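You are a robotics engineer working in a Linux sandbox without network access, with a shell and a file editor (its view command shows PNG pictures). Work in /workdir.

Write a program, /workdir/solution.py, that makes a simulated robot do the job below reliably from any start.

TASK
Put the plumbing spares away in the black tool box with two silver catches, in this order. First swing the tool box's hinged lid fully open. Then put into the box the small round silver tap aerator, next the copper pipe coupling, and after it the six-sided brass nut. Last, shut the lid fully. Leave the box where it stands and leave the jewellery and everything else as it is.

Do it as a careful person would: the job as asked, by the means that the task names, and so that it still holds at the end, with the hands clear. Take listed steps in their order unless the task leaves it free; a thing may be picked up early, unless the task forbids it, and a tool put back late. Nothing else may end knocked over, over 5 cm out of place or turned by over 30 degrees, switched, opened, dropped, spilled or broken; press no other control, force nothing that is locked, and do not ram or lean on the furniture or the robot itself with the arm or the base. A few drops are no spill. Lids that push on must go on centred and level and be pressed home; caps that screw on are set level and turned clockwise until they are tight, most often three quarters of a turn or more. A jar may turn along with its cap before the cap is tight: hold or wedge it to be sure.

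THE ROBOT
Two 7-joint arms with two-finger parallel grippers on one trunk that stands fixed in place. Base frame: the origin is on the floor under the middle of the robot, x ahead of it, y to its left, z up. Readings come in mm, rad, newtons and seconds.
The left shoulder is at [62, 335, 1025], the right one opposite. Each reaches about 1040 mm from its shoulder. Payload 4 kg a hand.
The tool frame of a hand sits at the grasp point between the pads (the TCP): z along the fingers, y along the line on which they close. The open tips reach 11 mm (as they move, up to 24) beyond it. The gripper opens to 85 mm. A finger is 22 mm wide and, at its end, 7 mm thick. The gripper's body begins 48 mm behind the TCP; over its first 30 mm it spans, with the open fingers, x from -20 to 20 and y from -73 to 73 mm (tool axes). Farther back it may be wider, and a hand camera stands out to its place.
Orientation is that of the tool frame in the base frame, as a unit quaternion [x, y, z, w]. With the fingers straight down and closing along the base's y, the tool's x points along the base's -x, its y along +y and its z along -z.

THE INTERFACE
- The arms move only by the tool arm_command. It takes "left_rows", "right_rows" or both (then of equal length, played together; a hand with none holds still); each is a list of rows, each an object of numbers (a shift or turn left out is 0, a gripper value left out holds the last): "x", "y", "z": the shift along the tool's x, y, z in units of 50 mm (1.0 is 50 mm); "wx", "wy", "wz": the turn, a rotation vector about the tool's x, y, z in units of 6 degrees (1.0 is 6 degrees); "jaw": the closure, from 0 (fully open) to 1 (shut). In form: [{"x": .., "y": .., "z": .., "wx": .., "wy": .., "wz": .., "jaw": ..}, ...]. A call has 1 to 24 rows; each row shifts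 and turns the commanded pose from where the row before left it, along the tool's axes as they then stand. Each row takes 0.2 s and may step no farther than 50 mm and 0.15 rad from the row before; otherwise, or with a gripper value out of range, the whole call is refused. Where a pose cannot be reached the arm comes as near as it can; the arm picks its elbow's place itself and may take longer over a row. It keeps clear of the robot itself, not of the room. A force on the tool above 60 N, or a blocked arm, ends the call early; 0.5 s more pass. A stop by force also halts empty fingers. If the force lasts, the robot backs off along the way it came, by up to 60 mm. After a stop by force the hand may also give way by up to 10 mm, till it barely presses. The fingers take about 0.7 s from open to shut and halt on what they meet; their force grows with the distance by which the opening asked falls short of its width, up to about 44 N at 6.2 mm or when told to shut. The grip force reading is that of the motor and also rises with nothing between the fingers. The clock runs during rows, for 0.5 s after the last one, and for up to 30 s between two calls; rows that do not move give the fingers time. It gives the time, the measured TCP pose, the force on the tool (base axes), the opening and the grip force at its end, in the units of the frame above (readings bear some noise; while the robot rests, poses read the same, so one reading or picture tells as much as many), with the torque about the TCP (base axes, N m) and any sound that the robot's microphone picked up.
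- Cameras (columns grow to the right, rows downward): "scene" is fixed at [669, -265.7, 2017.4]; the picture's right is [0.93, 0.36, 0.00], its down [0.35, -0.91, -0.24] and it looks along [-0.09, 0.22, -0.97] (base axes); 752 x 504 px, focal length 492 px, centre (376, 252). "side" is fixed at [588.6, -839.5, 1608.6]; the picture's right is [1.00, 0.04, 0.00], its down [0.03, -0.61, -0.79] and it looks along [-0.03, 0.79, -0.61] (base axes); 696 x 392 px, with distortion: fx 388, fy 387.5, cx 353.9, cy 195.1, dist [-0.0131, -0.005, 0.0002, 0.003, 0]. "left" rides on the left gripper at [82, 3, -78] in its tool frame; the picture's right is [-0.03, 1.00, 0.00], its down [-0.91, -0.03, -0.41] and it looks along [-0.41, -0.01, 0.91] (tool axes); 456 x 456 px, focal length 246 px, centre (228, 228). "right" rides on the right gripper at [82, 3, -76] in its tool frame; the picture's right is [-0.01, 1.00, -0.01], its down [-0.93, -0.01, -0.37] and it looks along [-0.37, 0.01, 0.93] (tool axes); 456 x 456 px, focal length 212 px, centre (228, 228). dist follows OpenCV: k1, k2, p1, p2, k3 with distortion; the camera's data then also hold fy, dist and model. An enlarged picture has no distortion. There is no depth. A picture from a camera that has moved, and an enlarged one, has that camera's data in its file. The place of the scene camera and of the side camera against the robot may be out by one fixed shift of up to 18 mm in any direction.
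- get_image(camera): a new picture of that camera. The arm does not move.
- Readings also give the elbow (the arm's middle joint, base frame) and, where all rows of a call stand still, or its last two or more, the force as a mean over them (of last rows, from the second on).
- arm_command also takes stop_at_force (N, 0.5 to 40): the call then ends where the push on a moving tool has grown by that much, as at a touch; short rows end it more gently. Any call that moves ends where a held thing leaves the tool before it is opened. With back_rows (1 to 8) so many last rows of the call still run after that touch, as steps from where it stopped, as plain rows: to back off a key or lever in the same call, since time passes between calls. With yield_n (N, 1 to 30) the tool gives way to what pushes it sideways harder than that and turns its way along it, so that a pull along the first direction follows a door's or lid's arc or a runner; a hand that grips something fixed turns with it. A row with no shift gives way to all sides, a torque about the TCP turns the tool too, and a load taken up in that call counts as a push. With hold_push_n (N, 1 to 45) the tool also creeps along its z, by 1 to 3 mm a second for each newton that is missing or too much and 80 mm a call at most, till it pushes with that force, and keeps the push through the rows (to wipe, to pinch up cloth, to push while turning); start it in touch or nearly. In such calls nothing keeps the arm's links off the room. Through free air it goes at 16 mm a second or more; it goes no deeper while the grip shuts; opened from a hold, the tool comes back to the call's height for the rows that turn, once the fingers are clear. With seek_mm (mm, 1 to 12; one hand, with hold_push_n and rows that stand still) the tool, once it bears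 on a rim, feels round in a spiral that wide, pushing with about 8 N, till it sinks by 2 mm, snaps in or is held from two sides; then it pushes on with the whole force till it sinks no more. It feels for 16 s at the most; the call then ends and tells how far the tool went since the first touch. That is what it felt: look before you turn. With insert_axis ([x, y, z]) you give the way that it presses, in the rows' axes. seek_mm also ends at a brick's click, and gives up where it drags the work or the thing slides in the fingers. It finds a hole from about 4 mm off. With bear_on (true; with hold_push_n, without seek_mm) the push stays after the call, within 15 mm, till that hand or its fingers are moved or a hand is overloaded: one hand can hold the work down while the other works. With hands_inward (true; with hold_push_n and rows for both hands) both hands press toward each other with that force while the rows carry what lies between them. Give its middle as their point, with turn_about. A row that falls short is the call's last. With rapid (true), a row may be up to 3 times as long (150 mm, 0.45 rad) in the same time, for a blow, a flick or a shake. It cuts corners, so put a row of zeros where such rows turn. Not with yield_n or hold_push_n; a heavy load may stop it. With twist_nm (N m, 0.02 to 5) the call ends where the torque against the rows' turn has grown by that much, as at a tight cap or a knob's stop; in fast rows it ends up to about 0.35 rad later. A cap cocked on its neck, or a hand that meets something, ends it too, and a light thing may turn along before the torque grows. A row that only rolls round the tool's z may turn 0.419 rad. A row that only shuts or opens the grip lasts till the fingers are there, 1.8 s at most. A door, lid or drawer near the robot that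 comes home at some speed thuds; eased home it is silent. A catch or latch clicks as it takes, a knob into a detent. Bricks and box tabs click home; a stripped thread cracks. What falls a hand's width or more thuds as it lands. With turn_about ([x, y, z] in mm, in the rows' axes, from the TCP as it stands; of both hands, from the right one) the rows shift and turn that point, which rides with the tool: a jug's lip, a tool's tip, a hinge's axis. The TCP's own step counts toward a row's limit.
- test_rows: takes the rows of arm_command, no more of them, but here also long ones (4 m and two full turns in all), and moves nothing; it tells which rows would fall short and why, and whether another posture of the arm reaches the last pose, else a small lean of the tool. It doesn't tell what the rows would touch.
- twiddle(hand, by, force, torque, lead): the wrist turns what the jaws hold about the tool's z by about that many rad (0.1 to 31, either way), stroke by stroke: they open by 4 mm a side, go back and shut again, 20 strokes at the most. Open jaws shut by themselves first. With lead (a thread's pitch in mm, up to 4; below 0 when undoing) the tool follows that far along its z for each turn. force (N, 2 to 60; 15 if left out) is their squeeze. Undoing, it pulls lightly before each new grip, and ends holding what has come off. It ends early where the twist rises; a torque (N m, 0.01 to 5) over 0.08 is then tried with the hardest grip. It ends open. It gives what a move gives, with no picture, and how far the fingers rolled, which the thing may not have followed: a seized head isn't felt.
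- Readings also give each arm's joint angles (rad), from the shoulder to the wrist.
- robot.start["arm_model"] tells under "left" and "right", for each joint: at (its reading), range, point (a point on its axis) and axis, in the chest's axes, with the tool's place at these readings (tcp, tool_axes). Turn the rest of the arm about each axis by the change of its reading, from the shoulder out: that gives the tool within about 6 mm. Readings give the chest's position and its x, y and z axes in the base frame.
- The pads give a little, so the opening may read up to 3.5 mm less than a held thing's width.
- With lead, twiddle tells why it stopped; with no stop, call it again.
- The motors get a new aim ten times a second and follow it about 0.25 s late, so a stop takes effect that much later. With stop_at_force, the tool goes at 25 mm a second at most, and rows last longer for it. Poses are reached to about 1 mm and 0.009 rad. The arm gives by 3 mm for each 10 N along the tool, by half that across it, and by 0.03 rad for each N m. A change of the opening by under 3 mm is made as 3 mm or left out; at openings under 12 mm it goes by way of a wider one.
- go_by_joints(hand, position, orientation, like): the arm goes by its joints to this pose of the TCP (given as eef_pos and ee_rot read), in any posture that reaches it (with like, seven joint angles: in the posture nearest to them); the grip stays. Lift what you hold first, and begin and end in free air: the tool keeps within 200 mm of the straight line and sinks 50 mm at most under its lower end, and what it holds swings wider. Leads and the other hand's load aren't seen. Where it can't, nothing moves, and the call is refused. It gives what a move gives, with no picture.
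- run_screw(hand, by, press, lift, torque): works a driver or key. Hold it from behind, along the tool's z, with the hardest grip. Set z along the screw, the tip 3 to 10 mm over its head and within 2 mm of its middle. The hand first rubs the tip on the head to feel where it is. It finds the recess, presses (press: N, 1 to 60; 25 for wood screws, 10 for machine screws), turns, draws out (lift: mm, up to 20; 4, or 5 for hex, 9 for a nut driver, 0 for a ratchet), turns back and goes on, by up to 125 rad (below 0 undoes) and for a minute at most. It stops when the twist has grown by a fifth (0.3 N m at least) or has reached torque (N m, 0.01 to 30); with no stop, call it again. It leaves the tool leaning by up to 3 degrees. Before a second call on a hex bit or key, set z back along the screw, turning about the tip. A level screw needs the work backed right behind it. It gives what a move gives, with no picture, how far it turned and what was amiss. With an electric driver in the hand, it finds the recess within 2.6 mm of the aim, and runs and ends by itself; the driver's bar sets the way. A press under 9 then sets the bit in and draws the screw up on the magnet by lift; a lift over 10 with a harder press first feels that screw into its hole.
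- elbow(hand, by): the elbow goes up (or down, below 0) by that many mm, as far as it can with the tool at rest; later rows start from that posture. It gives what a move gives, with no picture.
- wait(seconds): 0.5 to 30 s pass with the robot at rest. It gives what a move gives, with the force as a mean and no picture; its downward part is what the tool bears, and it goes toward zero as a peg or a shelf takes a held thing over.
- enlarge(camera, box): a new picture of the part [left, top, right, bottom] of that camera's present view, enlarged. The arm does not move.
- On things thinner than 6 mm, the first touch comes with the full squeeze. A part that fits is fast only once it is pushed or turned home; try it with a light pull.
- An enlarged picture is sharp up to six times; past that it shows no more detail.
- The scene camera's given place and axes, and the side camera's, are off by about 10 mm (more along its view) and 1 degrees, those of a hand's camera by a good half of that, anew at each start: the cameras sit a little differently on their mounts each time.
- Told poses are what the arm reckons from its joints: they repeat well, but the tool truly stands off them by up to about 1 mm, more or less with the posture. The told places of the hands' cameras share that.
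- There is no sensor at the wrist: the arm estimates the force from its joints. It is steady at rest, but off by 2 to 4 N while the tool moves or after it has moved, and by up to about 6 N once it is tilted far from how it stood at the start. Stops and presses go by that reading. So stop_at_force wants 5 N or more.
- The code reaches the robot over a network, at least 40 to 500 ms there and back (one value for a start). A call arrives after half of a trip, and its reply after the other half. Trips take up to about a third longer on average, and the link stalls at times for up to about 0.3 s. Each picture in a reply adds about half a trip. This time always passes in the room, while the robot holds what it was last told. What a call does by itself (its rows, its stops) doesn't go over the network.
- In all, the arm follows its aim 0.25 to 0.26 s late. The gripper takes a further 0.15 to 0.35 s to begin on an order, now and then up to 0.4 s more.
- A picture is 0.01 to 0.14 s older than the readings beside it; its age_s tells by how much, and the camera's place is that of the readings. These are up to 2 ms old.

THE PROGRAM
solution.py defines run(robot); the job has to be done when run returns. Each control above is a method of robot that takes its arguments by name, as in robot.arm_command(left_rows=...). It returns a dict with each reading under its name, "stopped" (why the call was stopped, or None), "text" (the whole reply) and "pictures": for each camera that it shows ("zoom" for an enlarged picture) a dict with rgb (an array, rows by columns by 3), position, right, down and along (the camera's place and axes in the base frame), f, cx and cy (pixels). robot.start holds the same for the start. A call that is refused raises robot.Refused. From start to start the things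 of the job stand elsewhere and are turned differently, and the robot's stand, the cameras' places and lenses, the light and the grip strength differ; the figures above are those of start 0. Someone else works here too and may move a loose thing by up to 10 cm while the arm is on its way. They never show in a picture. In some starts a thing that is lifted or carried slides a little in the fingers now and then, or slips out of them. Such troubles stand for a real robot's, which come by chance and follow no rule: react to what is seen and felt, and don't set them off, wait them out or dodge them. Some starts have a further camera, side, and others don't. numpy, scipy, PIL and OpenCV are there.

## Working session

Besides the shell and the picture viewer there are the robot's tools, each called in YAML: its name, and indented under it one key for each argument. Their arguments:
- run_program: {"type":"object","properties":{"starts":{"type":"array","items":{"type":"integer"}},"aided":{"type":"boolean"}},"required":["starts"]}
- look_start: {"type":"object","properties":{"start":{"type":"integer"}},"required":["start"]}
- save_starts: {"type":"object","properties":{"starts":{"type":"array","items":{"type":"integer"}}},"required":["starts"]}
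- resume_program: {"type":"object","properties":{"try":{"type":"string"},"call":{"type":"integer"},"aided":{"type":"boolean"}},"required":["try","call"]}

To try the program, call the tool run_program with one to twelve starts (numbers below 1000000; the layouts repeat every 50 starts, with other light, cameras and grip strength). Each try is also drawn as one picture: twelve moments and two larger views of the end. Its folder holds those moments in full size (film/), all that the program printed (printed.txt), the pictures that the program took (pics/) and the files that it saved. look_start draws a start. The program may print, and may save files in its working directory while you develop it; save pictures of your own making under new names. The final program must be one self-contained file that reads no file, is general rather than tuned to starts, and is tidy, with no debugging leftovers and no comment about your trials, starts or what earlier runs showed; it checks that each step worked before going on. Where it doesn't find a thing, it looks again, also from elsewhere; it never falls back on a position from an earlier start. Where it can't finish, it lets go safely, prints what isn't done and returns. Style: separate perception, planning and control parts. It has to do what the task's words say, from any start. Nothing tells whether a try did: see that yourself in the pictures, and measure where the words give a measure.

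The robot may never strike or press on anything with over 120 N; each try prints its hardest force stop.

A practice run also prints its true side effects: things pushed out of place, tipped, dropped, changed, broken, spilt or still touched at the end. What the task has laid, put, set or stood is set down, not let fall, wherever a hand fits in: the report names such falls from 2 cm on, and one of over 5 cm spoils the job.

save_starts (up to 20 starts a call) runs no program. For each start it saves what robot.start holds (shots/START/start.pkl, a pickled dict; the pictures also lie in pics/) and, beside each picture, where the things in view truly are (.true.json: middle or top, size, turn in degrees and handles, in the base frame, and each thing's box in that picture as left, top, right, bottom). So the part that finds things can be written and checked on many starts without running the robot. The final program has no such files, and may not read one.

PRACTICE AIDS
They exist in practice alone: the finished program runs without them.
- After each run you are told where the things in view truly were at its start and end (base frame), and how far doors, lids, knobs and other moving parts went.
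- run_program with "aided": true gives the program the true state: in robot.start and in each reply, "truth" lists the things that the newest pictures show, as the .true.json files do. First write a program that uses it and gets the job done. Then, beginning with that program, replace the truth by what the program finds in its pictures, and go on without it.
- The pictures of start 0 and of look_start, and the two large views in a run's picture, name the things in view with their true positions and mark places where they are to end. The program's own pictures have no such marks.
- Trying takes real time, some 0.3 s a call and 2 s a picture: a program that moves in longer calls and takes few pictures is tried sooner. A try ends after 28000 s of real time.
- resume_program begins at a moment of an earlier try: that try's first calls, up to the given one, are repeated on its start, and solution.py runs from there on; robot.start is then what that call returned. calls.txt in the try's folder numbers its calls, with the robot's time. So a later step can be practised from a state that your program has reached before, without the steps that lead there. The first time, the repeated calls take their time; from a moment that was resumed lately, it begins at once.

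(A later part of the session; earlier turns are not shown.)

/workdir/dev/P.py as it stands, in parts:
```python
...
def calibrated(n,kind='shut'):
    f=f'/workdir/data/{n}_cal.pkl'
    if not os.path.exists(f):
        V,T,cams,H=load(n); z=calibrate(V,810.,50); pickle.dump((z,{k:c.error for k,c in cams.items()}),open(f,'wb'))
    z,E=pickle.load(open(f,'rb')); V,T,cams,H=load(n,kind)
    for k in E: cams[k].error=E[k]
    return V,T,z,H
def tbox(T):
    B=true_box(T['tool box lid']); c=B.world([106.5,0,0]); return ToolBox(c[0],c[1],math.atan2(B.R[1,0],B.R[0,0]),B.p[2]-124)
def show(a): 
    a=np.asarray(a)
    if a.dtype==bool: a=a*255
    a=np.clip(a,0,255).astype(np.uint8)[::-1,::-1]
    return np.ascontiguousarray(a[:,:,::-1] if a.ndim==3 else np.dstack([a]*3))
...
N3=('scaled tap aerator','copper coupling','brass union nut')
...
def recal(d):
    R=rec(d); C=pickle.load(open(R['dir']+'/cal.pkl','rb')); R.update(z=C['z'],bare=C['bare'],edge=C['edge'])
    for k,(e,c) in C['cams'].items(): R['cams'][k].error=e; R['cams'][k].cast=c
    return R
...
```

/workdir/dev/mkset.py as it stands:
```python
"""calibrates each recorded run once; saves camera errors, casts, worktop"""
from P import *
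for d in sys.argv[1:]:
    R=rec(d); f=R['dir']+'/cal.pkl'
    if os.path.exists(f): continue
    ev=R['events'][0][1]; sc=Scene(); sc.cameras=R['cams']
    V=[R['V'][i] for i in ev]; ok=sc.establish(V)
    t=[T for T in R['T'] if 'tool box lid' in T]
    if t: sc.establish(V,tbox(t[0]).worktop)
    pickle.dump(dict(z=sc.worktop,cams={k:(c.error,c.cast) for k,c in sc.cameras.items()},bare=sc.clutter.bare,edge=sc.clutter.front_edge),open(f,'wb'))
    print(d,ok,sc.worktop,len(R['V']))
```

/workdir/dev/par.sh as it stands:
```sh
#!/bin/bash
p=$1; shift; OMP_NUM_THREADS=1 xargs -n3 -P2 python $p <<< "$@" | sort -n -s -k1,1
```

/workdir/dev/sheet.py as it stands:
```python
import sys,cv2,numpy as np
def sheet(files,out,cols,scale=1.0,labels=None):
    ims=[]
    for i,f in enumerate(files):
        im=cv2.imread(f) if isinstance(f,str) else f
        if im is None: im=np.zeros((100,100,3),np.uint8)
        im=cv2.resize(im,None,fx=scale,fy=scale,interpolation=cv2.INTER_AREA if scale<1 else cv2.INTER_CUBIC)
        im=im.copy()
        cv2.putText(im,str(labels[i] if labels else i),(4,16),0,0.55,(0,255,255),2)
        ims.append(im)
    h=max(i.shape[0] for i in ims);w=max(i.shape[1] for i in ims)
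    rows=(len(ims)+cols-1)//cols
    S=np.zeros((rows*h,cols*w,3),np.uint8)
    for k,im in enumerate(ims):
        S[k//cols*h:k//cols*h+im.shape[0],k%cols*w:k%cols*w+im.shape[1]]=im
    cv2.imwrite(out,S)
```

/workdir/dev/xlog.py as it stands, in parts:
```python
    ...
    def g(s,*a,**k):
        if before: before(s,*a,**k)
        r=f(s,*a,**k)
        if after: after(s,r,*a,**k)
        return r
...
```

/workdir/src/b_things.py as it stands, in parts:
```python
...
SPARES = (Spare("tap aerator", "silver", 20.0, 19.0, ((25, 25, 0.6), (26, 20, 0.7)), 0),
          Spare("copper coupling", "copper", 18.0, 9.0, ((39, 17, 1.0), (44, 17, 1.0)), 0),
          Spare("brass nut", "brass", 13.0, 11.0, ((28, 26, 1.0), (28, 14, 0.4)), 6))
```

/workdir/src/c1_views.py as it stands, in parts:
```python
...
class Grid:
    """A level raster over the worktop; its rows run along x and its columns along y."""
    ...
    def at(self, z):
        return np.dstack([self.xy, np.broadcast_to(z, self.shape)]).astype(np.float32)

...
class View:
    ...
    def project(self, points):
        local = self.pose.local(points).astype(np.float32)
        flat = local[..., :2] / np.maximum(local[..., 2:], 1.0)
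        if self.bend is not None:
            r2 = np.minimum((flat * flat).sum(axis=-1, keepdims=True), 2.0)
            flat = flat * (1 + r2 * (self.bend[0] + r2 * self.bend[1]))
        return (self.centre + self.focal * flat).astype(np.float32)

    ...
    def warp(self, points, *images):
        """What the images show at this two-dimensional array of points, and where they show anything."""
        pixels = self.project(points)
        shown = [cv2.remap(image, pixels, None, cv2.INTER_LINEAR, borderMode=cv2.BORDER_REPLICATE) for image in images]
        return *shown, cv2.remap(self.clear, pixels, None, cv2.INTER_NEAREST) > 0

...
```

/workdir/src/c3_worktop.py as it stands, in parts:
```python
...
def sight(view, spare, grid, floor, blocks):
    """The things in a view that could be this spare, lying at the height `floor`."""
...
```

run_program:
  starts: [110,107,70,59,69,74,78,129,76,53]
  aided: true

```text
start 110: the program ran to its end; ended at 461 s after 165 calls; force stops 1, the hardest at 60 N; side effects: none; picture: runs/038_start110/film.png
truly, at the start (base frame, mm): tool box lid middle [682.0, 195.0, 976.0], turned to -0.0 degrees (shut 0.0, open 105.0); scaled tap aerator middle [716.0, -56.0, 819.0], turned 157.0 degrees; copper coupling middle [588.0, -35.0, 819.0], turned 39.0 degrees; brass union nut middle [810.0, -275.0, 816.0], turned 106.0 degrees
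truly, at the end (base frame, mm): tool box lid middle [684.0, 200.0, 976.0], turned to -0.0 degrees (shut 0.0, open 105.0); scaled tap aerator middle [683.0, 200.0, 823.0], turned 130.0 degrees; copper coupling middle [772.0, 201.0, 823.0], turned -13.0 degrees; brass union nut middle [591.0, 253.0, 820.0], turned -154.0 degrees
truly, parts that move: tool box lid turns from 0 (shut) to 105 (open) degrees: -0 at the start, -0 to 105 on the way, -0 at the end; weekly pill box Wednesday lid turns from 0 (shut) to 110 (open) degrees: 19.7 at the start, 16.5 to 19.7 on the way, 19.7 at the end; weekly pill box Tuesday lid turns from 0 (shut) to 110 (open) degrees: 18.3 at the start, -0 to 18.3 on the way, 18.3 at the end; weekly pill box Thursday lid turns from 0 (shut) to 110 (open) degrees: -0 at the start, -0 to -0 on the way, -0 at the end; weekly pill box Friday lid turns from 0 (shut) to 110 (open) degrees: -0 at the start, -0 to -0 on the way, -0 at the end; weekly pill box Monday lid turns from 0 (shut) to 110 (open) degrees: -0 at the start, -0 to 13.8 on the way, -0 at the end; weekly pill box Saturday lid turns from 0 (shut) to 110 (open) degrees: -0 at the start, -0 to 20 on the way, 20 at the end; weekly pill box Sunday lid turns from 0 (shut) to 110 (open) degrees: -0 at the start, -0 to 19.8 on the way, 19.8 at the end
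STOP open 111 ['stopped in row 13 (right hand): the force on the tool passed']
no travel tap aerator left [670. -82. 898.]
no travel copper coupling left [575. -48. 911.]
box err [-7.1 -2.4 -0.5] -0.9 lid 0/2.4 moved 6
The spares are in the tool box and its lid is shut.

start 107: the program ran to its end; ended at 418 s after 154 calls; force stops 0; side effects: none; picture: runs/038_start107/film.png
truly, at the start (base frame, mm): tool box lid middle [621.0, 361.0, 984.0], turned to -0.0 degrees (shut 0.0, open 105.0); scaled tap aerator middle [589.0, 66.0, 827.0], turned -79.0 degrees; copper coupling middle [698.0, 160.0, 826.0], turned -26.0 degrees; brass union nut middle [773.0, -58.0, 823.0], turned 12.0 degrees; weekly pill box Monday lid middle [631.0, -373.0, 839.0], turned to -0.0 degrees (shut 0.0, open 110.0); weekly pill box Tuesday lid middle [628.0, -399.0, 839.0], turned to -0.0 degrees (shut 0.0, open 110.0); weekly pill box Wednesday lid middle [625.0, -425.0, 839.0], turned to -0.0 degrees (shut 0.0, open 110.0); weekly pill box Thursday lid middle [623.0, -451.0, 845.0], turned to 18.9 degrees (shut 0.0, open 110.0); weekly pill box Friday lid middle [618.0, -476.0, 839.0], turned to -0.0 degrees (shut 0.0, open 110.0); weekly pill box Saturday lid middle [617.0, -502.0, 846.0], turned to 20.6 degrees (shut 0.0, open 110.0); weekly pill box Sunday lid middle [670.0, -315.0, 846.0], turned to 19.9 degrees (shut 0.0, open 110.0); weekly pill box middle [623.0, -451.0, 827.0], turned -97.0 degrees; weekly pill box Friday lid middle [657.0, -265.0, 839.0], turned to -0.0 degrees (shut 0.0, open 110.0); weekly pill box Saturday lid middle [663.0, -290.0, 839.0], turned to -0.0 degrees (shut 0.0, open 110.0); weekly pill box Wednesday lid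 middle [647.0, -214.0, 844.0], turned to 15.4 degrees (shut 0.0, open 110.0); weekly pill box Thursday lid middle [651.0, -240.0, 839.0], turned to -0.0 degrees (shut 0.0, open 110.0)
truly, at the end (base frame, mm): tool box lid middle [623.0, 361.0, 984.0], turned to -0.0 degrees (shut 0.0, open 105.0); scaled tap aerator middle [619.0, 359.0, 831.0], turned -42.0 degrees; copper coupling middle [709.0, 361.0, 830.0], turned -87.0 degrees; brass union nut middle [531.0, 359.0, 827.0], turned -16.0 degrees
truly, parts that move: tool box lid turns from 0 (shut) to 105 (open) degrees: -0 at the start, -0 to 105 on the way, -0 at the end; weekly pill box Monday lid turns from 0 (shut) to 110 (open) degrees: -0 at the start, -0 to -0 on the way, -0 at the end; weekly pill box Tuesday lid turns from 0 (shut) to 110 (open) degrees: -0 at the start, -0 to -0 on the way, -0 at the end; weekly pill box Wednesday lid turns from 0 (shut) to 110 (open) degrees: -0 at the start, -0 to -0 on the way, -0 at the end; weekly pill box Thursday lid turns from 0 (shut) to 110 (open) degrees: 18.9 at the start, 18.9 to 18.9 on the way, 18.9 at the end; weekly pill box Friday lid turns from 0 (shut) to 110 (open) degrees: -0 at the start, -0 to -0 on the way, -0 at the end; weekly pill box Saturday lid turns from 0 (shut) to 110 (open) degrees: 20.6 at the start, 20.6 to 20.6 on the way, 20.6 at the end; weekly pill box Sunday lid turns from 0 (shut) to 110 (open) degrees: 19.9 at the start, -0 to 19.9 on the way, 19.9 at the end
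The spares are in the tool box and its lid is shut.

start 70: the program ran to its end; ended at 619 s after 216 calls; force stops 0; side effects: none; picture: runs/038_start70/film.png
truly, at the start (base frame, mm): tool box lid middle [748.0, 190.0, 984.0], turned to -0.0 degrees (shut 0.0, open 105.0); scaled tap aerator middle [643.0, -417.0, 827.0], turned -146.0 degrees; copper coupling middle [698.0, -78.0, 827.0], turned -100.0 degrees; brass union nut middle [876.0, -63.0, 824.0], turned -113.0 degrees
truly, at the end (base frame, mm): tool box lid middle [739.0, 14.0, 1034.0], turned to 105.0 degrees (shut 0.0, open 105.0); scaled tap aerator middle [619.0, -325.0, 830.0], turned -92.0 degrees; tool box top [752.0, 188.0, 821.0], turned 176.0 degrees; copper coupling middle [698.0, -78.0, 827.0], turned -100.0 degrees; brass union nut middle [876.0, -63.0, 824.0], turned -113.0 degrees
truly, parts that move: tool box lid turns from 0 (shut) to 105 (open) degrees: -0 at the start, -0 to 105 on the way, 105 at the end; wax warmer dial turns from 0 (shut) to 100 (open) degrees: 0 at the start, 0 to 0 on the way, 0 at the end; weekly pill box Monday lid turns from 0 (shut) to 110 (open) degrees: -0 at the start, -0 to -0 on the way, -0 at the end; weekly pill box Tuesday lid turns from 0 (shut) to 110 (open) degrees: 20 at the start, 20 to 20 on the way, 20 at the end; weekly pill box Thursday lid turns from 0 (shut) to 110 (open) degrees: -0 at the start, -0 to -0 on the way, -0 at the end; weekly pill box Friday lid turns from 0 (shut) to 110 (open) degrees: -0 at the start, -0 to -0 on the way, -0 at the end; weekly pill box Wednesday lid turns from 0 (shut) to 110 (open) degrees: -0 at the start, -0 to -0 on the way, -0 at the end; weekly pill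 box Tuesday lid turns from 0 (shut) to 110 (open) degrees: -0 at the start, -0 to -0 on the way, -0 at the end
STOP tap aerator 199 ['stopped in row 5 (left hand): the held thing left the tool; ']
SEARCH tap aerator [ 595.5 -374.5]
take False 44.8
SEARCH tap aerator [ 579.5 -285.2]
take False 44.8
SEARCH tap aerator [ 578.3 -288.3]
take False 44.8
SEARCH tap aerator [ 577.7 -288. ]
take False 44.8
SEARCH tap aerator [ 578.  -290.2]
take False 44.8
SEARCH tap aerator [ 577.5 -290.4]
take False 45.1
SEARCH tap aerator [ 578.7 -291.9]
take False 44.8
SEARCH tap aerator [ 582.2 -289.7]
Stopped: the tap aerator cannot be brought into the box. Not done: put the tap aerator into the box; put the copper coupling into the box; put the brass nut into the box; shut the lid.

start 59: the program ran to its end; ended at 388 s after 159 calls; force stops 0; side effects: none; picture: runs/038_start59/film.png
truly, at the start (base frame, mm): tool box lid middle [611.0, 333.0, 975.0], turned to -0.0 degrees (shut 0.0, open 105.0); scaled tap aerator middle [847.0, -234.0, 818.0], turned -24.0 degrees; copper coupling middle [759.0, -31.0, 818.0], turned 55.0 degrees; brass union nut middle [826.0, -47.0, 815.0], turned -9.0 degrees
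truly, at the end (base frame, mm): tool box lid middle [618.0, 340.0, 975.0], turned to -0.0 degrees (shut 0.0, open 105.0); scaled tap aerator middle [616.0, 313.0, 822.0], turned 82.0 degrees; copper coupling middle [614.0, 371.0, 822.0], turned 82.0 degrees; brass union nut middle [623.0, 222.0, 819.0], turned -71.0 degrees
truly, parts that move: tool box lid turns from 0 (shut) to 105 (open) degrees: -0 at the start, -0 to 105 on the way, -0 at the end; wax warmer dial turns from 0 (shut) to 100 (open) degrees: 0 at the start, 0 to 0 on the way, 0 at the end; ultrasonic cleaner lid turns from 0 (shut) to 100 (open) degrees: -0 at the start, -0 to -0 on the way, -0 at the end; heated roller set switch slides from 0 (shut) to 12 (open) mm: -0 at the start, -0 to -0 on the way, -0 at the end; weekly pill box Monday lid turns from 0 (shut) to 110 (open) degrees: -0 at the start, -0 to -0 on the way, -0 at the end; weekly pill box Tuesday lid turns from 0 (shut) to 110 (open) degrees: -0 at the start, -0 to -0 on the way, -0 at the end; weekly pill box Wednesday lid turns from 0 (shut) to 110 (open) degrees: -0 at the start, -0 to -0 on the way, -0 at the end; weekly pill box Saturday lid turns from 0 (shut) to 110 (open) degrees: 22 at the start, 22 to 22 on the way, 22 at the end
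box err [-3.7 -0.5 -0.9] -0.9 lid 0/-0.0 moved 8
The spares are in the tool box and its lid is shut.

start 69: the program ran to its end; ended at 522 s after 210 calls; force stops 0; side effects: none; picture: runs/038_start69/film.png
truly, at the start (base frame, mm): tool box lid middle [565.0, 339.0, 972.0], turned to -0.0 degrees (shut 0.0, open 105.0); scaled tap aerator middle [721.0, -93.0, 816.0], turned -155.0 degrees; copper coupling middle [671.0, -114.0, 815.0], turned 31.0 degrees; brass union nut middle [667.0, -66.0, 812.0], turned 146.0 degrees
truly, at the end (base frame, mm): tool box lid middle [570.0, 338.0, 977.0], turned to 2.4 degrees (shut 0.0, open 105.0); scaled tap aerator middle [578.0, 310.0, 820.0], turned -84.0 degrees; copper coupling middle [552.0, 396.0, 819.0], turned -37.0 degrees; brass union nut middle [602.0, 222.0, 816.0], turned 144.0 degrees
truly, parts that move: tool box lid turns from 0 (shut) to 105 (open) degrees: -0 at the start, -0 to 105 on the way, 2.4 at the end; weekly pill box Saturday lid turns from 0 (shut) to 110 (open) degrees: 20.8 at the start, 15.6 to 20.8 on the way, 15.6 at the end; weekly pill box Thursday lid turns from 0 (shut) to 110 (open) degrees: -0 at the start, -0 to -0 on the way, -0 at the end; weekly pill box Wednesday lid turns from 0 (shut) to 110 (open) degrees: -0 at the start, -0 to -0 on the way, -0 at the end; weekly pill box Friday lid turns from 0 (shut) to 110 (open) degrees: -0 at the start, -0 to -0 on the way, -0 at the end; weekly pill box Tuesday lid turns from 0 (shut) to 110 (open) degrees: -0 at the start, -0 to -0 on the way, -0 at the end; weekly pill box Sunday lid turns from 0 (shut) to 110 (open) degrees: 14.1 at the start, -0 to 14.1 on the way, -0 at the end;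 weekly pill box Monday lid turns from 0 (shut) to 110 (open) degrees: -0 at the start, -0 to 21.3 on the way, 21.3 at the end
STOP copper coupling 269 ['stopped in row 6 (left hand): the held thing left the tool; ']
SEARCH copper coupling [651.4 -85. ]
STOP copper coupling 296 ['stopped in row 5 (left hand): the held thing left the tool; ']
SEARCH copper coupling [ 676.1 -108.2]
box False False
box False False
Stopped: the tool box is not in sight. Not done: shut the lid.

start 74: the program ran to its end; ended at 404 s after 158 calls; force stops 0; side effects: none; picture: runs/038_start74/film.png
truly, at the start (base frame, mm): tool box lid middle [575.0, 330.0, 986.0], turned to -0.0 degrees (shut 0.0, open 105.0); scaled tap aerator middle [679.0, -74.0, 829.0], turned 178.0 degrees; copper coupling middle [827.0, 26.0, 829.0], turned 22.0 degrees; brass union nut middle [569.0, -51.0, 826.0], turned -48.0 degrees; weekly pill box Thursday lid middle [710.0, -294.0, 848.0], turned to 19.7 degrees (shut 0.0, open 110.0); weekly pill box Wednesday lid middle [702.0, -269.0, 847.0], turned to 15.7 degrees (shut 0.0, open 110.0); weekly pill box Monday lid middle [697.0, -429.0, 847.0], turned to 16.3 degrees (shut 0.0, open 110.0); weekly pill box Tuesday lid middle [694.0, -245.0, 841.0], turned to -0.0 degrees (shut 0.0, open 110.0); weekly pill box Friday lid middle [715.0, -320.0, 841.0], turned to -0.0 degrees (shut 0.0, open 110.0); weekly pill box Monday lid middle [687.0, -220.0, 841.0], turned to -0.0 degrees (shut 0.0, open 110.0); weekly pill box Saturday lid middle [722.0, -345.0, 841.0], turned to -0.0 degrees (shut 0.0, open 110.0); weekly pill box Sunday lid middle [731.0, -369.0, 849.0], turned to 21.7 degrees (shut 0.0, open 110.0); weekly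 pill box Tuesday lid middle [694.0, -455.0, 841.0], turned to -0.0 degrees (shut 0.0, open 110.0); weekly pill box middle [710.0, -294.0, 829.0], turned -74.0 degrees; weekly pill box Wednesday lid middle [692.0, -481.0, 841.0], turned to -0.0 degrees (shut 0.0, open 110.0); weekly pill box Thursday lid middle [690.0, -507.0, 841.0], turned to -0.0 degrees (shut 0.0, open 110.0)
truly, at the end (base frame, mm): tool box lid middle [580.0, 338.0, 986.0], turned to -0.0 degrees (shut 0.0, open 105.0); scaled tap aerator middle [579.0, 339.0, 833.0], turned -150.0 degrees; copper coupling middle [575.0, 397.0, 833.0], turned 85.0 degrees; brass union nut middle [550.0, 278.0, 830.0], turned -62.0 degrees
truly, parts that move: tool box lid turns from 0 (shut) to 105 (open) degrees: -0 at the start, -0 to 105 on the way, -0 at the end; weekly pill box Thursday lid turns from 0 (shut) to 110 (open) degrees: 19.7 at the start, 19.7 to 19.7 on the way, 19.7 at the end; weekly pill box Wednesday lid turns from 0 (shut) to 110 (open) degrees: 15.7 at the start, 15.7 to 15.7 on the way, 15.7 at the end; weekly pill box Monday lid turns from 0 (shut) to 110 (open) degrees: 16.3 at the start, 16.3 to 16.3 on the way, 16.3 at the end; weekly pill box Tuesday lid turns from 0 (shut) to 110 (open) degrees: -0 at the start, -0 to -0 on the way, -0 at the end; weekly pill box Friday lid turns from 0 (shut) to 110 (open) degrees: -0 at the start, -0 to -0 on the way, -0 at the end; weekly pill box Monday lid turns from 0 (shut) to 110 (open) degrees: -0 at the start, -0 to -0 on the way, -0 at the end; weekly pill box Saturday lid turns from 0 (shut) to 110 (open) degrees: -0 at the start, -0 to 19.2 on the way, 19.2 at the end
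box err [-3.3  0.  -0.4] -1.2 lid 0/-0.0 moved 7
The spares are in the tool box and its lid is shut.

start 78: the program ran to its end; ended at 470 s after 168 calls; force stops 0; side effects: none; picture: runs/038_start78/film.png
truly, at the start (base frame, mm): tool box lid middle [604.0, 321.0, 971.0], turned to -0.0 degrees (shut 0.0, open 105.0); scaled tap aerator middle [586.0, -142.0, 815.0], turned -80.0 degrees; copper coupling middle [658.0, -10.0, 814.0], turned -136.0 degrees; brass union nut middle [745.0, 49.0, 811.0], turned -122.0 degrees
truly, at the end (base frame, mm): tool box lid middle [615.0, 322.0, 972.0], turned to -0.0 degrees (shut 0.0, open 105.0); scaled tap aerator middle [612.0, 323.0, 819.0], turned -35.0 degrees; copper coupling middle [586.0, 409.0, 818.0], turned -171.0 degrees; brass union nut middle [639.0, 237.0, 815.0], turned -118.0 degrees
truly, parts that move: tool box lid turns from 0 (shut) to 105 (open) degrees: -0 at the start, -0 to 105 on the way, -0 at the end; wax warmer dial turns from 0 (shut) to 100 (open) degrees: 0 at the start, 0 to 0 on the way, 0 at the end; heated roller set switch slides from 0 (shut) to 12 (open) mm: -0 at the start, -0 to -0 on the way, -0 at the end; weekly pill box Monday lid turns from 0 (shut) to 110 (open) degrees: 19.6 at the start, 17.8 to 19.6 on the way, 19.6 at the end; weekly pill box Tuesday lid turns from 0 (shut) to 110 (open) degrees: -0 at the start, -0 to -0 on the way, -0 at the end; weekly pill box Wednesday lid turns from 0 (shut) to 110 (open) degrees: -0 at the start, -0 to -0 on the way, -0 at the end; weekly pill box Thursday lid turns from 0 (shut) to 110 (open) degrees: -0 at the start, -0 to -0 on the way, -0 at the end; UV steriliser door turns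 from 0 (shut) to 105 (open) degrees: 0 at the start, 0 to 0 on the way, 0 at the end
STOP open 140 ['stopped in row 1 (left hand): the held thing left the tool; ']
take False 47.6
SEARCH brass nut [729.4  57.5]
box err [ 0.5 -2.   0.3] -0.2 lid 0/-0.0 moved 11
The spares are in the tool box and its lid is shut.

start 129: the program ran to its end; ended at 595 s after 249 calls; force stops 0; side effects: none; picture: runs/038_start129/film.png
truly, at the start (base frame, mm): tool box lid middle [710.0, 134.0, 983.0], turned to -0.0 degrees (shut 0.0, open 105.0); scaled tap aerator middle [726.0, -181.0, 827.0], turned 77.0 degrees; copper coupling middle [596.0, -296.0, 826.0], turned -144.0 degrees; brass union nut middle [888.0, -35.0, 823.0], turned -85.0 degrees
truly, at the end (base frame, mm): tool box lid middle [898.0, 129.0, 1033.0], turned to 105.0 degrees (shut 0.0, open 105.0); scaled tap aerator middle [721.0, 47.0, 831.0], turned 93.0 degrees; tool box top [724.0, 135.0, 821.0], turned -92.0 degrees; copper coupling middle [724.0, 137.0, 830.0], turned -114.0 degrees; brass union nut middle [852.0, 52.0, 823.0], turned -86.0 degrees
truly, parts that move: tool box lid turns from 0 (shut) to 105 (open) degrees: -0 at the start, -0 to 105 on the way, 105 at the end; weekly pill box Monday lid turns from 0 (shut) to 110 (open) degrees: 20.8 at the start, 13.8 to 20.8 on the way, 13.8 at the end; weekly pill box Thursday lid turns from 0 (shut) to 110 (open) degrees: 20.8 at the start, -0 to 20.8 on the way, -0 at the end; weekly pill box Tuesday lid turns from 0 (shut) to 110 (open) degrees: -0 at the start, -0 to -0 on the way, -0 at the end; weekly pill box Wednesday lid turns from 0 (shut) to 110 (open) degrees: -0 at the start, -0 to -0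 on the way, -0 at the end; wax warmer dial turns from 0 (shut) to 100 (open) degrees: 0 at the start, 0 to 0 on the way, 0 at the end; weekly pill box Monday lid turns from 0 (shut) to 110 (open) degrees: 20.8 at the start, 20.8 to 20.8 on the way, 20.8 at the end; weekly pill box Saturday lid turns from 0 (shut) to 110 (open) degrees: 16.5 at the start, 16.5 to 16.5 on the way, 16.5 at the end
box err [ 1.2 -1.5  0.5] -0.1 lid 105/105.0 moved 14
carry brass nut right 88 66 27 38 10
take False 38.0
SEARCH brass nut [ 861.1 -115.2]
cand  nut [18, 19] [] 5.5
cand  nut [22, 23] [] 5.5
cand  nut [24, 25] [] 5.5
cand  nut [26, 27] [] 5.5
cand  nut [28, 29] [] 5.5
cand  nut [30, 31] [] 5.5
cand  nut [32, 33] [] 5.5
cand  nut [34, 35] [] 5.5
cand  nut [36, 37] [] 5.5
cand  nut [45, 46] [] 5.5
SEARCH brass nut None
cand  nut [49, 50] [] 5.5
cand  nut [51, 52] [] 5.5
cand  nut [53, 54] [] 5.5
cand  nut [55, 56] [] 5.5
cand  nut [57, 58] [] 5.5
cand  nut [59, 60] [] 5.5
cand  nut [61, 62] [] 5.5
cand  nut [63, 64] [] 5.5
cand  nut [72, 73] [] 5.5
Stopped: the brass nut is not in sight. Not done: put the brass nut into the box; shut the lid.

start 76: the program ran to its end; ended at 527 s after 194 calls; force stops 1, the hardest at 60 N; side effects: none; picture: runs/038_start76/film.png
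truly, at the start (base frame, mm): tool box lid middle [603.0, 154.0, 985.0], turned to -0.0 degrees (shut 0.0, open 105.0); scaled tap aerator middle [475.0, -314.0, 829.0], turned 135.0 degrees; copper coupling middle [617.0, -173.0, 828.0], turned -8.0 degrees; brass union nut middle [829.0, 49.0, 825.0], turned 147.0 degrees
truly, at the end (base frame, mm): tool box lid middle [605.0, 151.0, 986.0], turned to -0.0 degrees (shut 0.0, open 105.0); scaled tap aerator middle [658.0, 77.0, 833.0], turned -139.0 degrees; copper coupling middle [613.0, 121.0, 832.0], turned 9.0 degrees; brass union nut middle [593.0, 181.0, 829.0], turned 121.0 degrees
truly, parts that move: tool box lid turns from 0 (shut) to 105 (open) degrees: -0 at the start, -0 to 105 on the way, -0 at the end; weekly pill box Monday lid turns from 0 (shut) to 110 (open) degrees: 18.3 at the start, 14.2 to 18.3 on the way, 18.3 at the end; weekly pill box Friday lid turns from 0 (shut) to 110 (open) degrees: 15.6 at the start, 15.6 to 15.6 on the way, 15.6 at the end; weekly pill box Wednesday lid turns from 0 (shut) to 110 (open) degrees: -0 at the start, -0 to -0 on the way, -0 at the end; weekly pill box Tuesday lid turns from 0 (shut) to 110 (open) degrees: -0 at the start, -0 to -0 on the way, -0 at the end; weekly pill box Thursday lid turns from 0 (shut) to 110 (open) degrees: -0 at the start, -0 to -0 on the way, -0 at the end; weekly pill box Saturday lid turns from 0 (shut) to 110 (open) degrees: -0 at the start, -0 to -0 on the way, -0 at the end; weekly pill box Sunday lid turns from 0 (shut) to 110 (open) degrees: -0 at the start, -0 to -0 on the way, -0 at the end
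ASIDE brass nut
carry brass nut left 21 48 27 47 10
cand  nut [9] [] 5.9
SEARCH brass nut [828.66  49.6 ]
STOP open 146 ['stopped in row 13 (left hand): the force on the tool passed ']
carry brass nut left 19 42 27 38 10
box False False
The spares are in the tool box and its lid is shut.

start 53: the program ran to its end; ended at 441 s after 172 calls; force stops 0; side effects: none; picture: runs/038_start53/film.png
truly, at the start (base frame, mm): tool box lid middle [692.0, 238.0, 973.0], turned to -0.0 degrees (shut 0.0, open 105.0); scaled tap aerator middle [607.0, -274.0, 816.0], turned -117.0 degrees; copper coupling middle [823.0, -120.0, 815.0], turned 153.0 degrees; brass union nut middle [895.0, 32.0, 813.0], turned 101.0 degrees
truly, at the end (base frame, mm): tool box lid middle [700.0, 240.0, 973.0], turned to -0.0 degrees (shut 0.0, open 105.0); scaled tap aerator middle [706.0, 217.0, 820.0], turned -30.0 degrees; copper coupling middle [708.0, 181.0, 819.0], turned -112.0 degrees; brass union nut middle [693.0, 300.0, 817.0], turned 87.0 degrees
truly, parts that move: tool box lid turns from 0 (shut) to 105 (open) degrees: -0 at the start, -0 to 105 on the way, -0 at the end; wax warmer dial turns from 0 (shut) to 100 (open) degrees: 0 at the start, 0 to 0 on the way, 0 at the end; heated roller set switch slides from 0 (shut) to 12 (open) mm: -0 at the start, -0 to -0 on the way, -0 at the end; weekly pill box Monday lid turns from 0 (shut) to 110 (open) degrees: 14.6 at the start, -0 to 14.6 on the way, 14.6 at the end; weekly pill box Tuesday lid turns from 0 (shut) to 110 (open) degrees: -0 at the start, -0 to 21.4 on the way, -0 at the end; weekly pill box Wednesday lid turns from 0 (shut) to 110 (open) degrees: -0 at the start,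 -0 to -0 on the way, -0 at the end; weekly pill box Thursday lid turns from 0 (shut) to 110 (open) degrees: -0 at the start, -0 to -0 on the way, -0 at the end; weekly pill box Thursday lid turns from 0 (shut) to 110 (open) degrees: -0 at the start, -0 to -0 on the way, -0 at the end
ASIDE brass nut
carry brass nut right 25 54 29 40 10
box err [ 2.2  0.2 -0.6] -0.0 lid 0/-0.0 moved 8
The spares are in the tool box and its lid is shut.
```

```bash
cd /workdir/runs; grep -A16 -m1 "^carry" 038_start70/detail.txt | sed 's/ r \[[^w]*w[0-9.]*//' | cut -c1-200; echo ...; grep -A8 "^carry" 038_start70/detail.txt | sed -n 11,19p | sed 's/ r \[[^w]*w[0-9.]*//' | cut -c1-200; echo; grep -A8 "^carry copper" 038_start69/detail.txt | sed 's/ r \[[^w]*w[0-9.]*//' | cut -c1-200
```

```text
carry tap aerator left 8 48 25 45 10
  t191 l [ 592 -371  894] f[0 1 1] w44.8
cand ator [13] [('0.99', [-1.7, -0.5], '25x25')] 9.4
  t193 l [ 612 -391  869] f[0 0 0] w44.8
  t195 l [ 631 -411  844] f[0 0 0] w44.8
  t197 l [ 632 -410  844] f[0 0 0] w25.2
  t199 l [ 596 -374  888] f[ 1 -1  1] w0.0 stopped in row 5 (left hand): the held thing left the tool; the commanded pose is now the measured o
  t201 l [ 596 -374  919] f[0 0 0] w0.0
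SEARCH tap aerator [ 595.5 -374.5]
  t207 l [ 613  -58 1574] f[1 0 1] w0.0
  t213 l [ 487  568 1265] f[0 1 1] w0.0
  t215 l [ 351  640 1249] f[1 1 0] w0.0
  t219 l [ 351  640 1249] f[2 1 1] w0.0
  t221 l [ 351  640 1249] f[1 1 1] w0.0
  t225 l [ 351  640 1249] f[0 0 0] w0.0
cand ator [14, 15] [('1.75', [-2.0, -1.2], '25x25')] 12.4
  t229 l [ 351  640 1249] f[1 1 1] w0.0 right hand out of reach, approached as far as the arm can: row 1
...
carry tap aerator left 3 36 25 45 10
  t248 l [ 578 -287  901] f[0 0 1] w45.1
cand ator [16] [('1.00', [-1.2, 0.3], '25x25')] 12.4
  t250 l [ 595 -301  871] f[0 0 0] w44.8
  t252 l [ 611 -316  841] f[-1  2  2] w44.8
  t254 l [ 610 -318  842] f[-1  1  5] w32.5
  t255 l [ 610 -316  841] f[1 0 3] w44.8
  t257 l [ 580 -285  901] f[0 1 0] w44.8
take False 44.8

carry copper coupling left 8 24 42 62 10
  t260 l [652 -86 902] f[ 1 -1 -2] w62.5
cand ling [15] [('0.91', [0.2, -0.1], '41x18')] 8.7
  t262 l [660 -98 868] f[ 1  0 -2] w62.5
  t265 l [ 668 -111  834] f[ 1  1 -1] w62.5
  t267 l [ 668 -111  834] f[ 1  1 -1] w40.0
  t269 l [651 -85 902] f[ 2 -1 -2] w23.2 stopped in row 6 (left hand): the held thing left the tool; the commanded pose is now the measured o
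  t270 l [651 -85 902] f[ 2 -1 -2] w0.0
  t273 l [651 -85 932] f[ 1  1 -3] w0.0
--
carry copper coupling left 2 24 18 38 10
  t288 l [ 671 -108  905] f[ 0  0 -2] w37.5
cand ling [18] [('0.94', [-0.7, -0.6], '42x17')] 8.7
  t290 l [ 685 -109  870] f[ 2 -1 -2] w37.5
  t293 l [ 701 -110  835] f[ 1 -1  0] w37.5
  t295 l [ 701 -110  836] f[ 1 -1  0] w19.2
  t296 l [ 676 -108  891] f[ 2 -1 -2] w0.0 stopped in row 5 (left hand): the held thing left the tool; the commanded pose is now the measured o
  t298 l [ 676 -108  921] f[ 1 -1 -1] w0.0
SEARCH copper coupling [ 676.1 -108.2]
--
carry copper coupling left 8 24 23 43 10
  t315 l [662 -87 904] f[ 1 -1 -1] w43.2
cand ling [21] [('0.91', [-0.5, -0.3], '41x17')] 8.7
  t317 l [676 -91 870] f[ 1  0 -1] w43.2
  t320 l [690 -96 834] f[ 1  1 -1] w43.2
  t322 l [690 -96 835] f[ 1  0 -1] w19.5
  t324 l [662 -86 903] f[ 2 -1 -2] w19.5
take True 19.5
  t326 l [662 -86 904] f[ 1  0 -3] w19.5 left hand out of reach, approached as far as the arm can: row 1
```

```bash
cd /workdir/dev && ./par.sh mkset.py $(ls ../runs/038*/rec.pkl | cut -d/ -f3) >/dev/null; python - <<'EOF'
from P import *
R=recal(70); ims=[]; L=[]
for i in range(13,25):
    v=R['V'][i]; T=R['T'][i]; c=np.array(T[N3[0]]['centre']); g=Grid(c[:2]-30,c[:2]+30,.6)
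    im,seen=v.warp(g.at(R['z']+19),v.rgb)
    S=sight(v,SPARES[0],g,R['z'],[])
    ims.append(show(im)); L.append('%d %.1f'%(i,S[0].score if S else 0))
sheet(ims,'../view/a.png',12,labels=L)
R=recal(69); ev=[e for e in R['events'] if e[0]=='box']; print(ev)
R2=recal(76); ev2=[e for e in R2['events'] if e[0]=='box']; print(ev2)
sheet([cv2.resize(cv2.cvtColor(r['V'][i].rgb,cv2.COLOR_RGB2BGR),(400,400)) for r,e in ((R,ev[-2]),(R2,ev2[-2])) for i in e[1]],'../view/b.png',3)
cv2.imwrite('../view/a.png',np.vstack([cv2.imread('../view/a.png'),cv2.imread('../view/b.png')]))
EOF
```

```text
[('box', [0, 1, 2, 3, 4, 5, 6, 7, 8]), ('box', [0, 1, 2, 3, 4, 5, 6, 7, 8]), ('box', [10, 11, 12]), ('box', [26, 27, 28]), ('box', [30, 31, 32]), ('box', [33, 34, 35, 36, 37, 38, 39, 40, 41])]
[('box', [0, 1, 2, 3, 4, 5, 6, 7, 8]), ('box', [0, 1, 2, 3, 4, 5, 6, 7, 8]), ('box', [13, 14, 15]), ('box', [23, 24, 25]), ('box', [27, 28, 29]), ('box', [30, 31, 32, 33, 34, 35, 36, 37, 38])]
```

View /workdir/view/a.png

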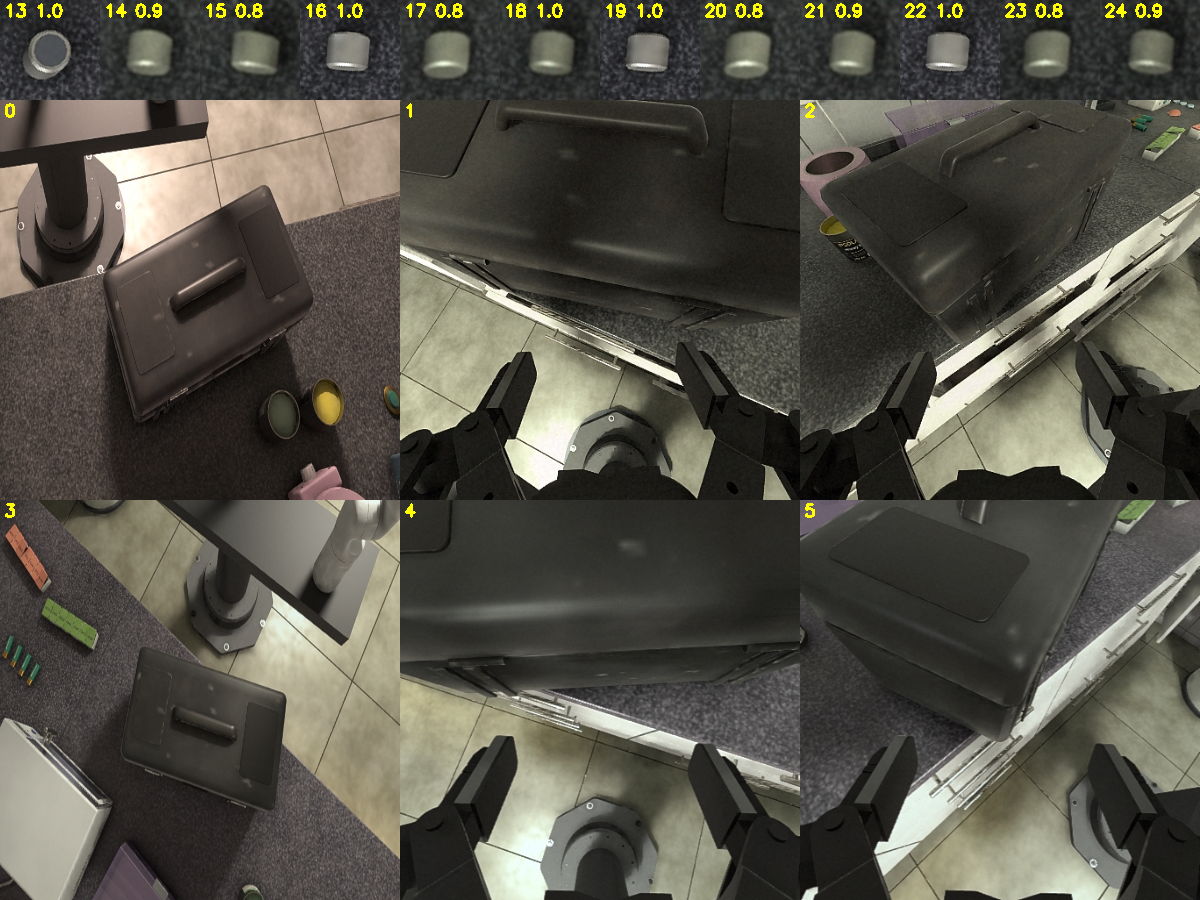

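```bash
cd /workdir/dev && python - <<'EOF'
from P import *
R=recal(129); V,T,z,H=calibrated(51)
def bgr(v): return cv2.cvtColor(v.rgb,cv2.COLOR_RGB2BGR)
def around(v,c,r):
    p=v.project(np.array([c]))[0]; im=cv2.copyMakeBorder(bgr(v),r,r,r,r,0); x,y=p.round().astype(int); im=im[y:y+2*r,x:x+2*r]; im=cv2.resize(im,(380,380),interpolation=cv2.INTER_CUBIC); cv2.circle(im,(190,190),22,(0,255,255)); return np.clip(im*1.4,0,255).astype(np.uint8)
c=R['T'][0][N3[2]]['centre']; c2=T[N3[1]]['centre']; print(c,c2,tbox(T).centre,tbox(T).yaw)
sheet([around(R['V'][0],c,110),around(R['V'][7],c,170),around(R['V'][17],c,200),around(V[0],c2,110),around(V[6],c2,170),around(V[7],c2,170)],'../view/a.png',3)
EOF
grep -A9 "^carry brass" ../runs/038_start129/detail.txt | sed 's/ l \[[^w]*w[0-9.]*//' | cut -c1-200
```

```text
[888.0, -35.0, 823.0] [866.0, -148.0, 825.0] [725.46 -33.  ] -0.02816156698789242
carry brass nut right 88 66 27 38 10
  t266 r [ 862 -115  874] f[-3  0  1] w38.5
cand  nut [17] [('0.80', [1.0, 0.9], '28x26')] 5.5
  t268 r [873 -83 858] f[-4 -1  2] w38.5
  t270 r [886 -52 844] f[-9 -4  4] w38.8
  t272 r [886 -51 843] f[-2 -1  1] w0.0
  t274 r [886 -51 843] f[-2 -1  1] w38.0
  t276 r [ 861 -115  874] f[-1  0  0] w38.0
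take False 38.0
SEARCH brass nut [ 861.1 -115.2]
```

View /workdir/view/a.png

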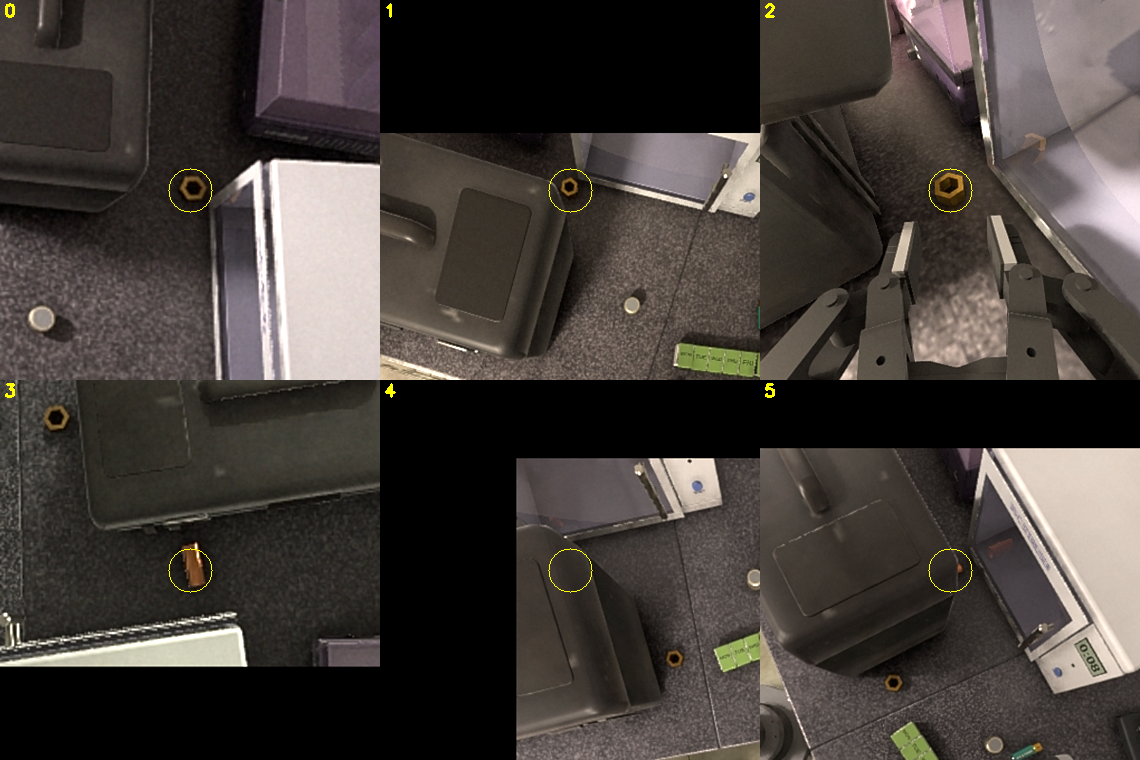

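```bash
cd /workdir/runs; for d in 038_*; do echo $d $(grep -h "go (-7, -8)" $d/detail.txt | cut -c26-130) $(grep -c "twist" $d/detail.txt) $(grep "box err" $d/detail.txt | sed -n 2p | cut -c8-26); done; grep -A2 "go (-7, 10)" 038_start76/detail.txt | cut -c1-150
```

```text
038_start107 span 208.0 [(0.0, [-2.0, 13.0, 17.0]), (-0.7, [-1.0, -13.0, 12.0])] 1 [-1.1 -1.7 0.2] -
038_start110 span 206.6 [(0.4, [-3.0, 10.0, 13.0]), (0.5, [-2.0, -9.0, 10.0])] 1 [ 0.5 -0.3 -0.5] 0
038_start129 span 399.1 [(-0.1, [1.0, 8.0, 10.0]), (0.1, [-3.0, -12.0, 13.0])] 1 [-1.2 -0.3 0.5] 0
038_start53 span 398.6 [(0.3, [-4.0, 9.0, 10.0]), (0.2, [-3.0, -12.0, 11.0])] 1 [ 0.6 0.7 -0.6] -
038_start59 span 398.4 [(-0.5, [-1.0, 7.0, 8.0]), (0.7, [-3.0, -12.0, 10.0])] 1 [ 1.6 0.4 -0.9] 0
038_start69 span 397.4 [(0.3, [-3.0, 10.0, 15.0]), (-0.6, [-3.0, -6.0, 8.0])] 1 [ 1.5 -0.2 0.3] -
038_start70 span 206.0 [(0.6, [1.0, 7.0, 14.0]), (0.0, [-3.0, -8.0, 9.0])] 1 [ 0.1 0.6 -0.4] 0
038_start74 span 398.0 [(-0.4, [1.0, 9.0, 10.0]), (0.7, [-1.0, -14.0, 12.0])] 1 [ 3. 0.5 -0.4] 0
038_start76 span 398.1 [(0.2, [-3.0, 10.0, 16.0]), (-0.6, [-1.0, -10.0, 6.0])] 1 [2.3 0.5 0.1] -0.3
038_start78 span 397.5 [(0.1, [-3.0, 8.0, 14.0]), (-0.8, [-1.0, -7.0, 7.0])] 1 [1.1 0.6 0.3] -0.4
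 go (-7, 10) {} span 396.8 [(9.3, [-4.0, 9.0, 3.0]), (9.4, [-0.0, -9.0, -1.0])]
  t146 l [610 390 950] f[0 1 1] w16.1 r [734 -42 950] f[-1 -1 -3] w0.0 stopped in row 13 (left hand): the force on the tool passed its limit at 60 N (
  t149 l [608 390 950] f[-3 10 16] w16.4 r [734 -42 950] f[ -1 -10   6] w0.0
```

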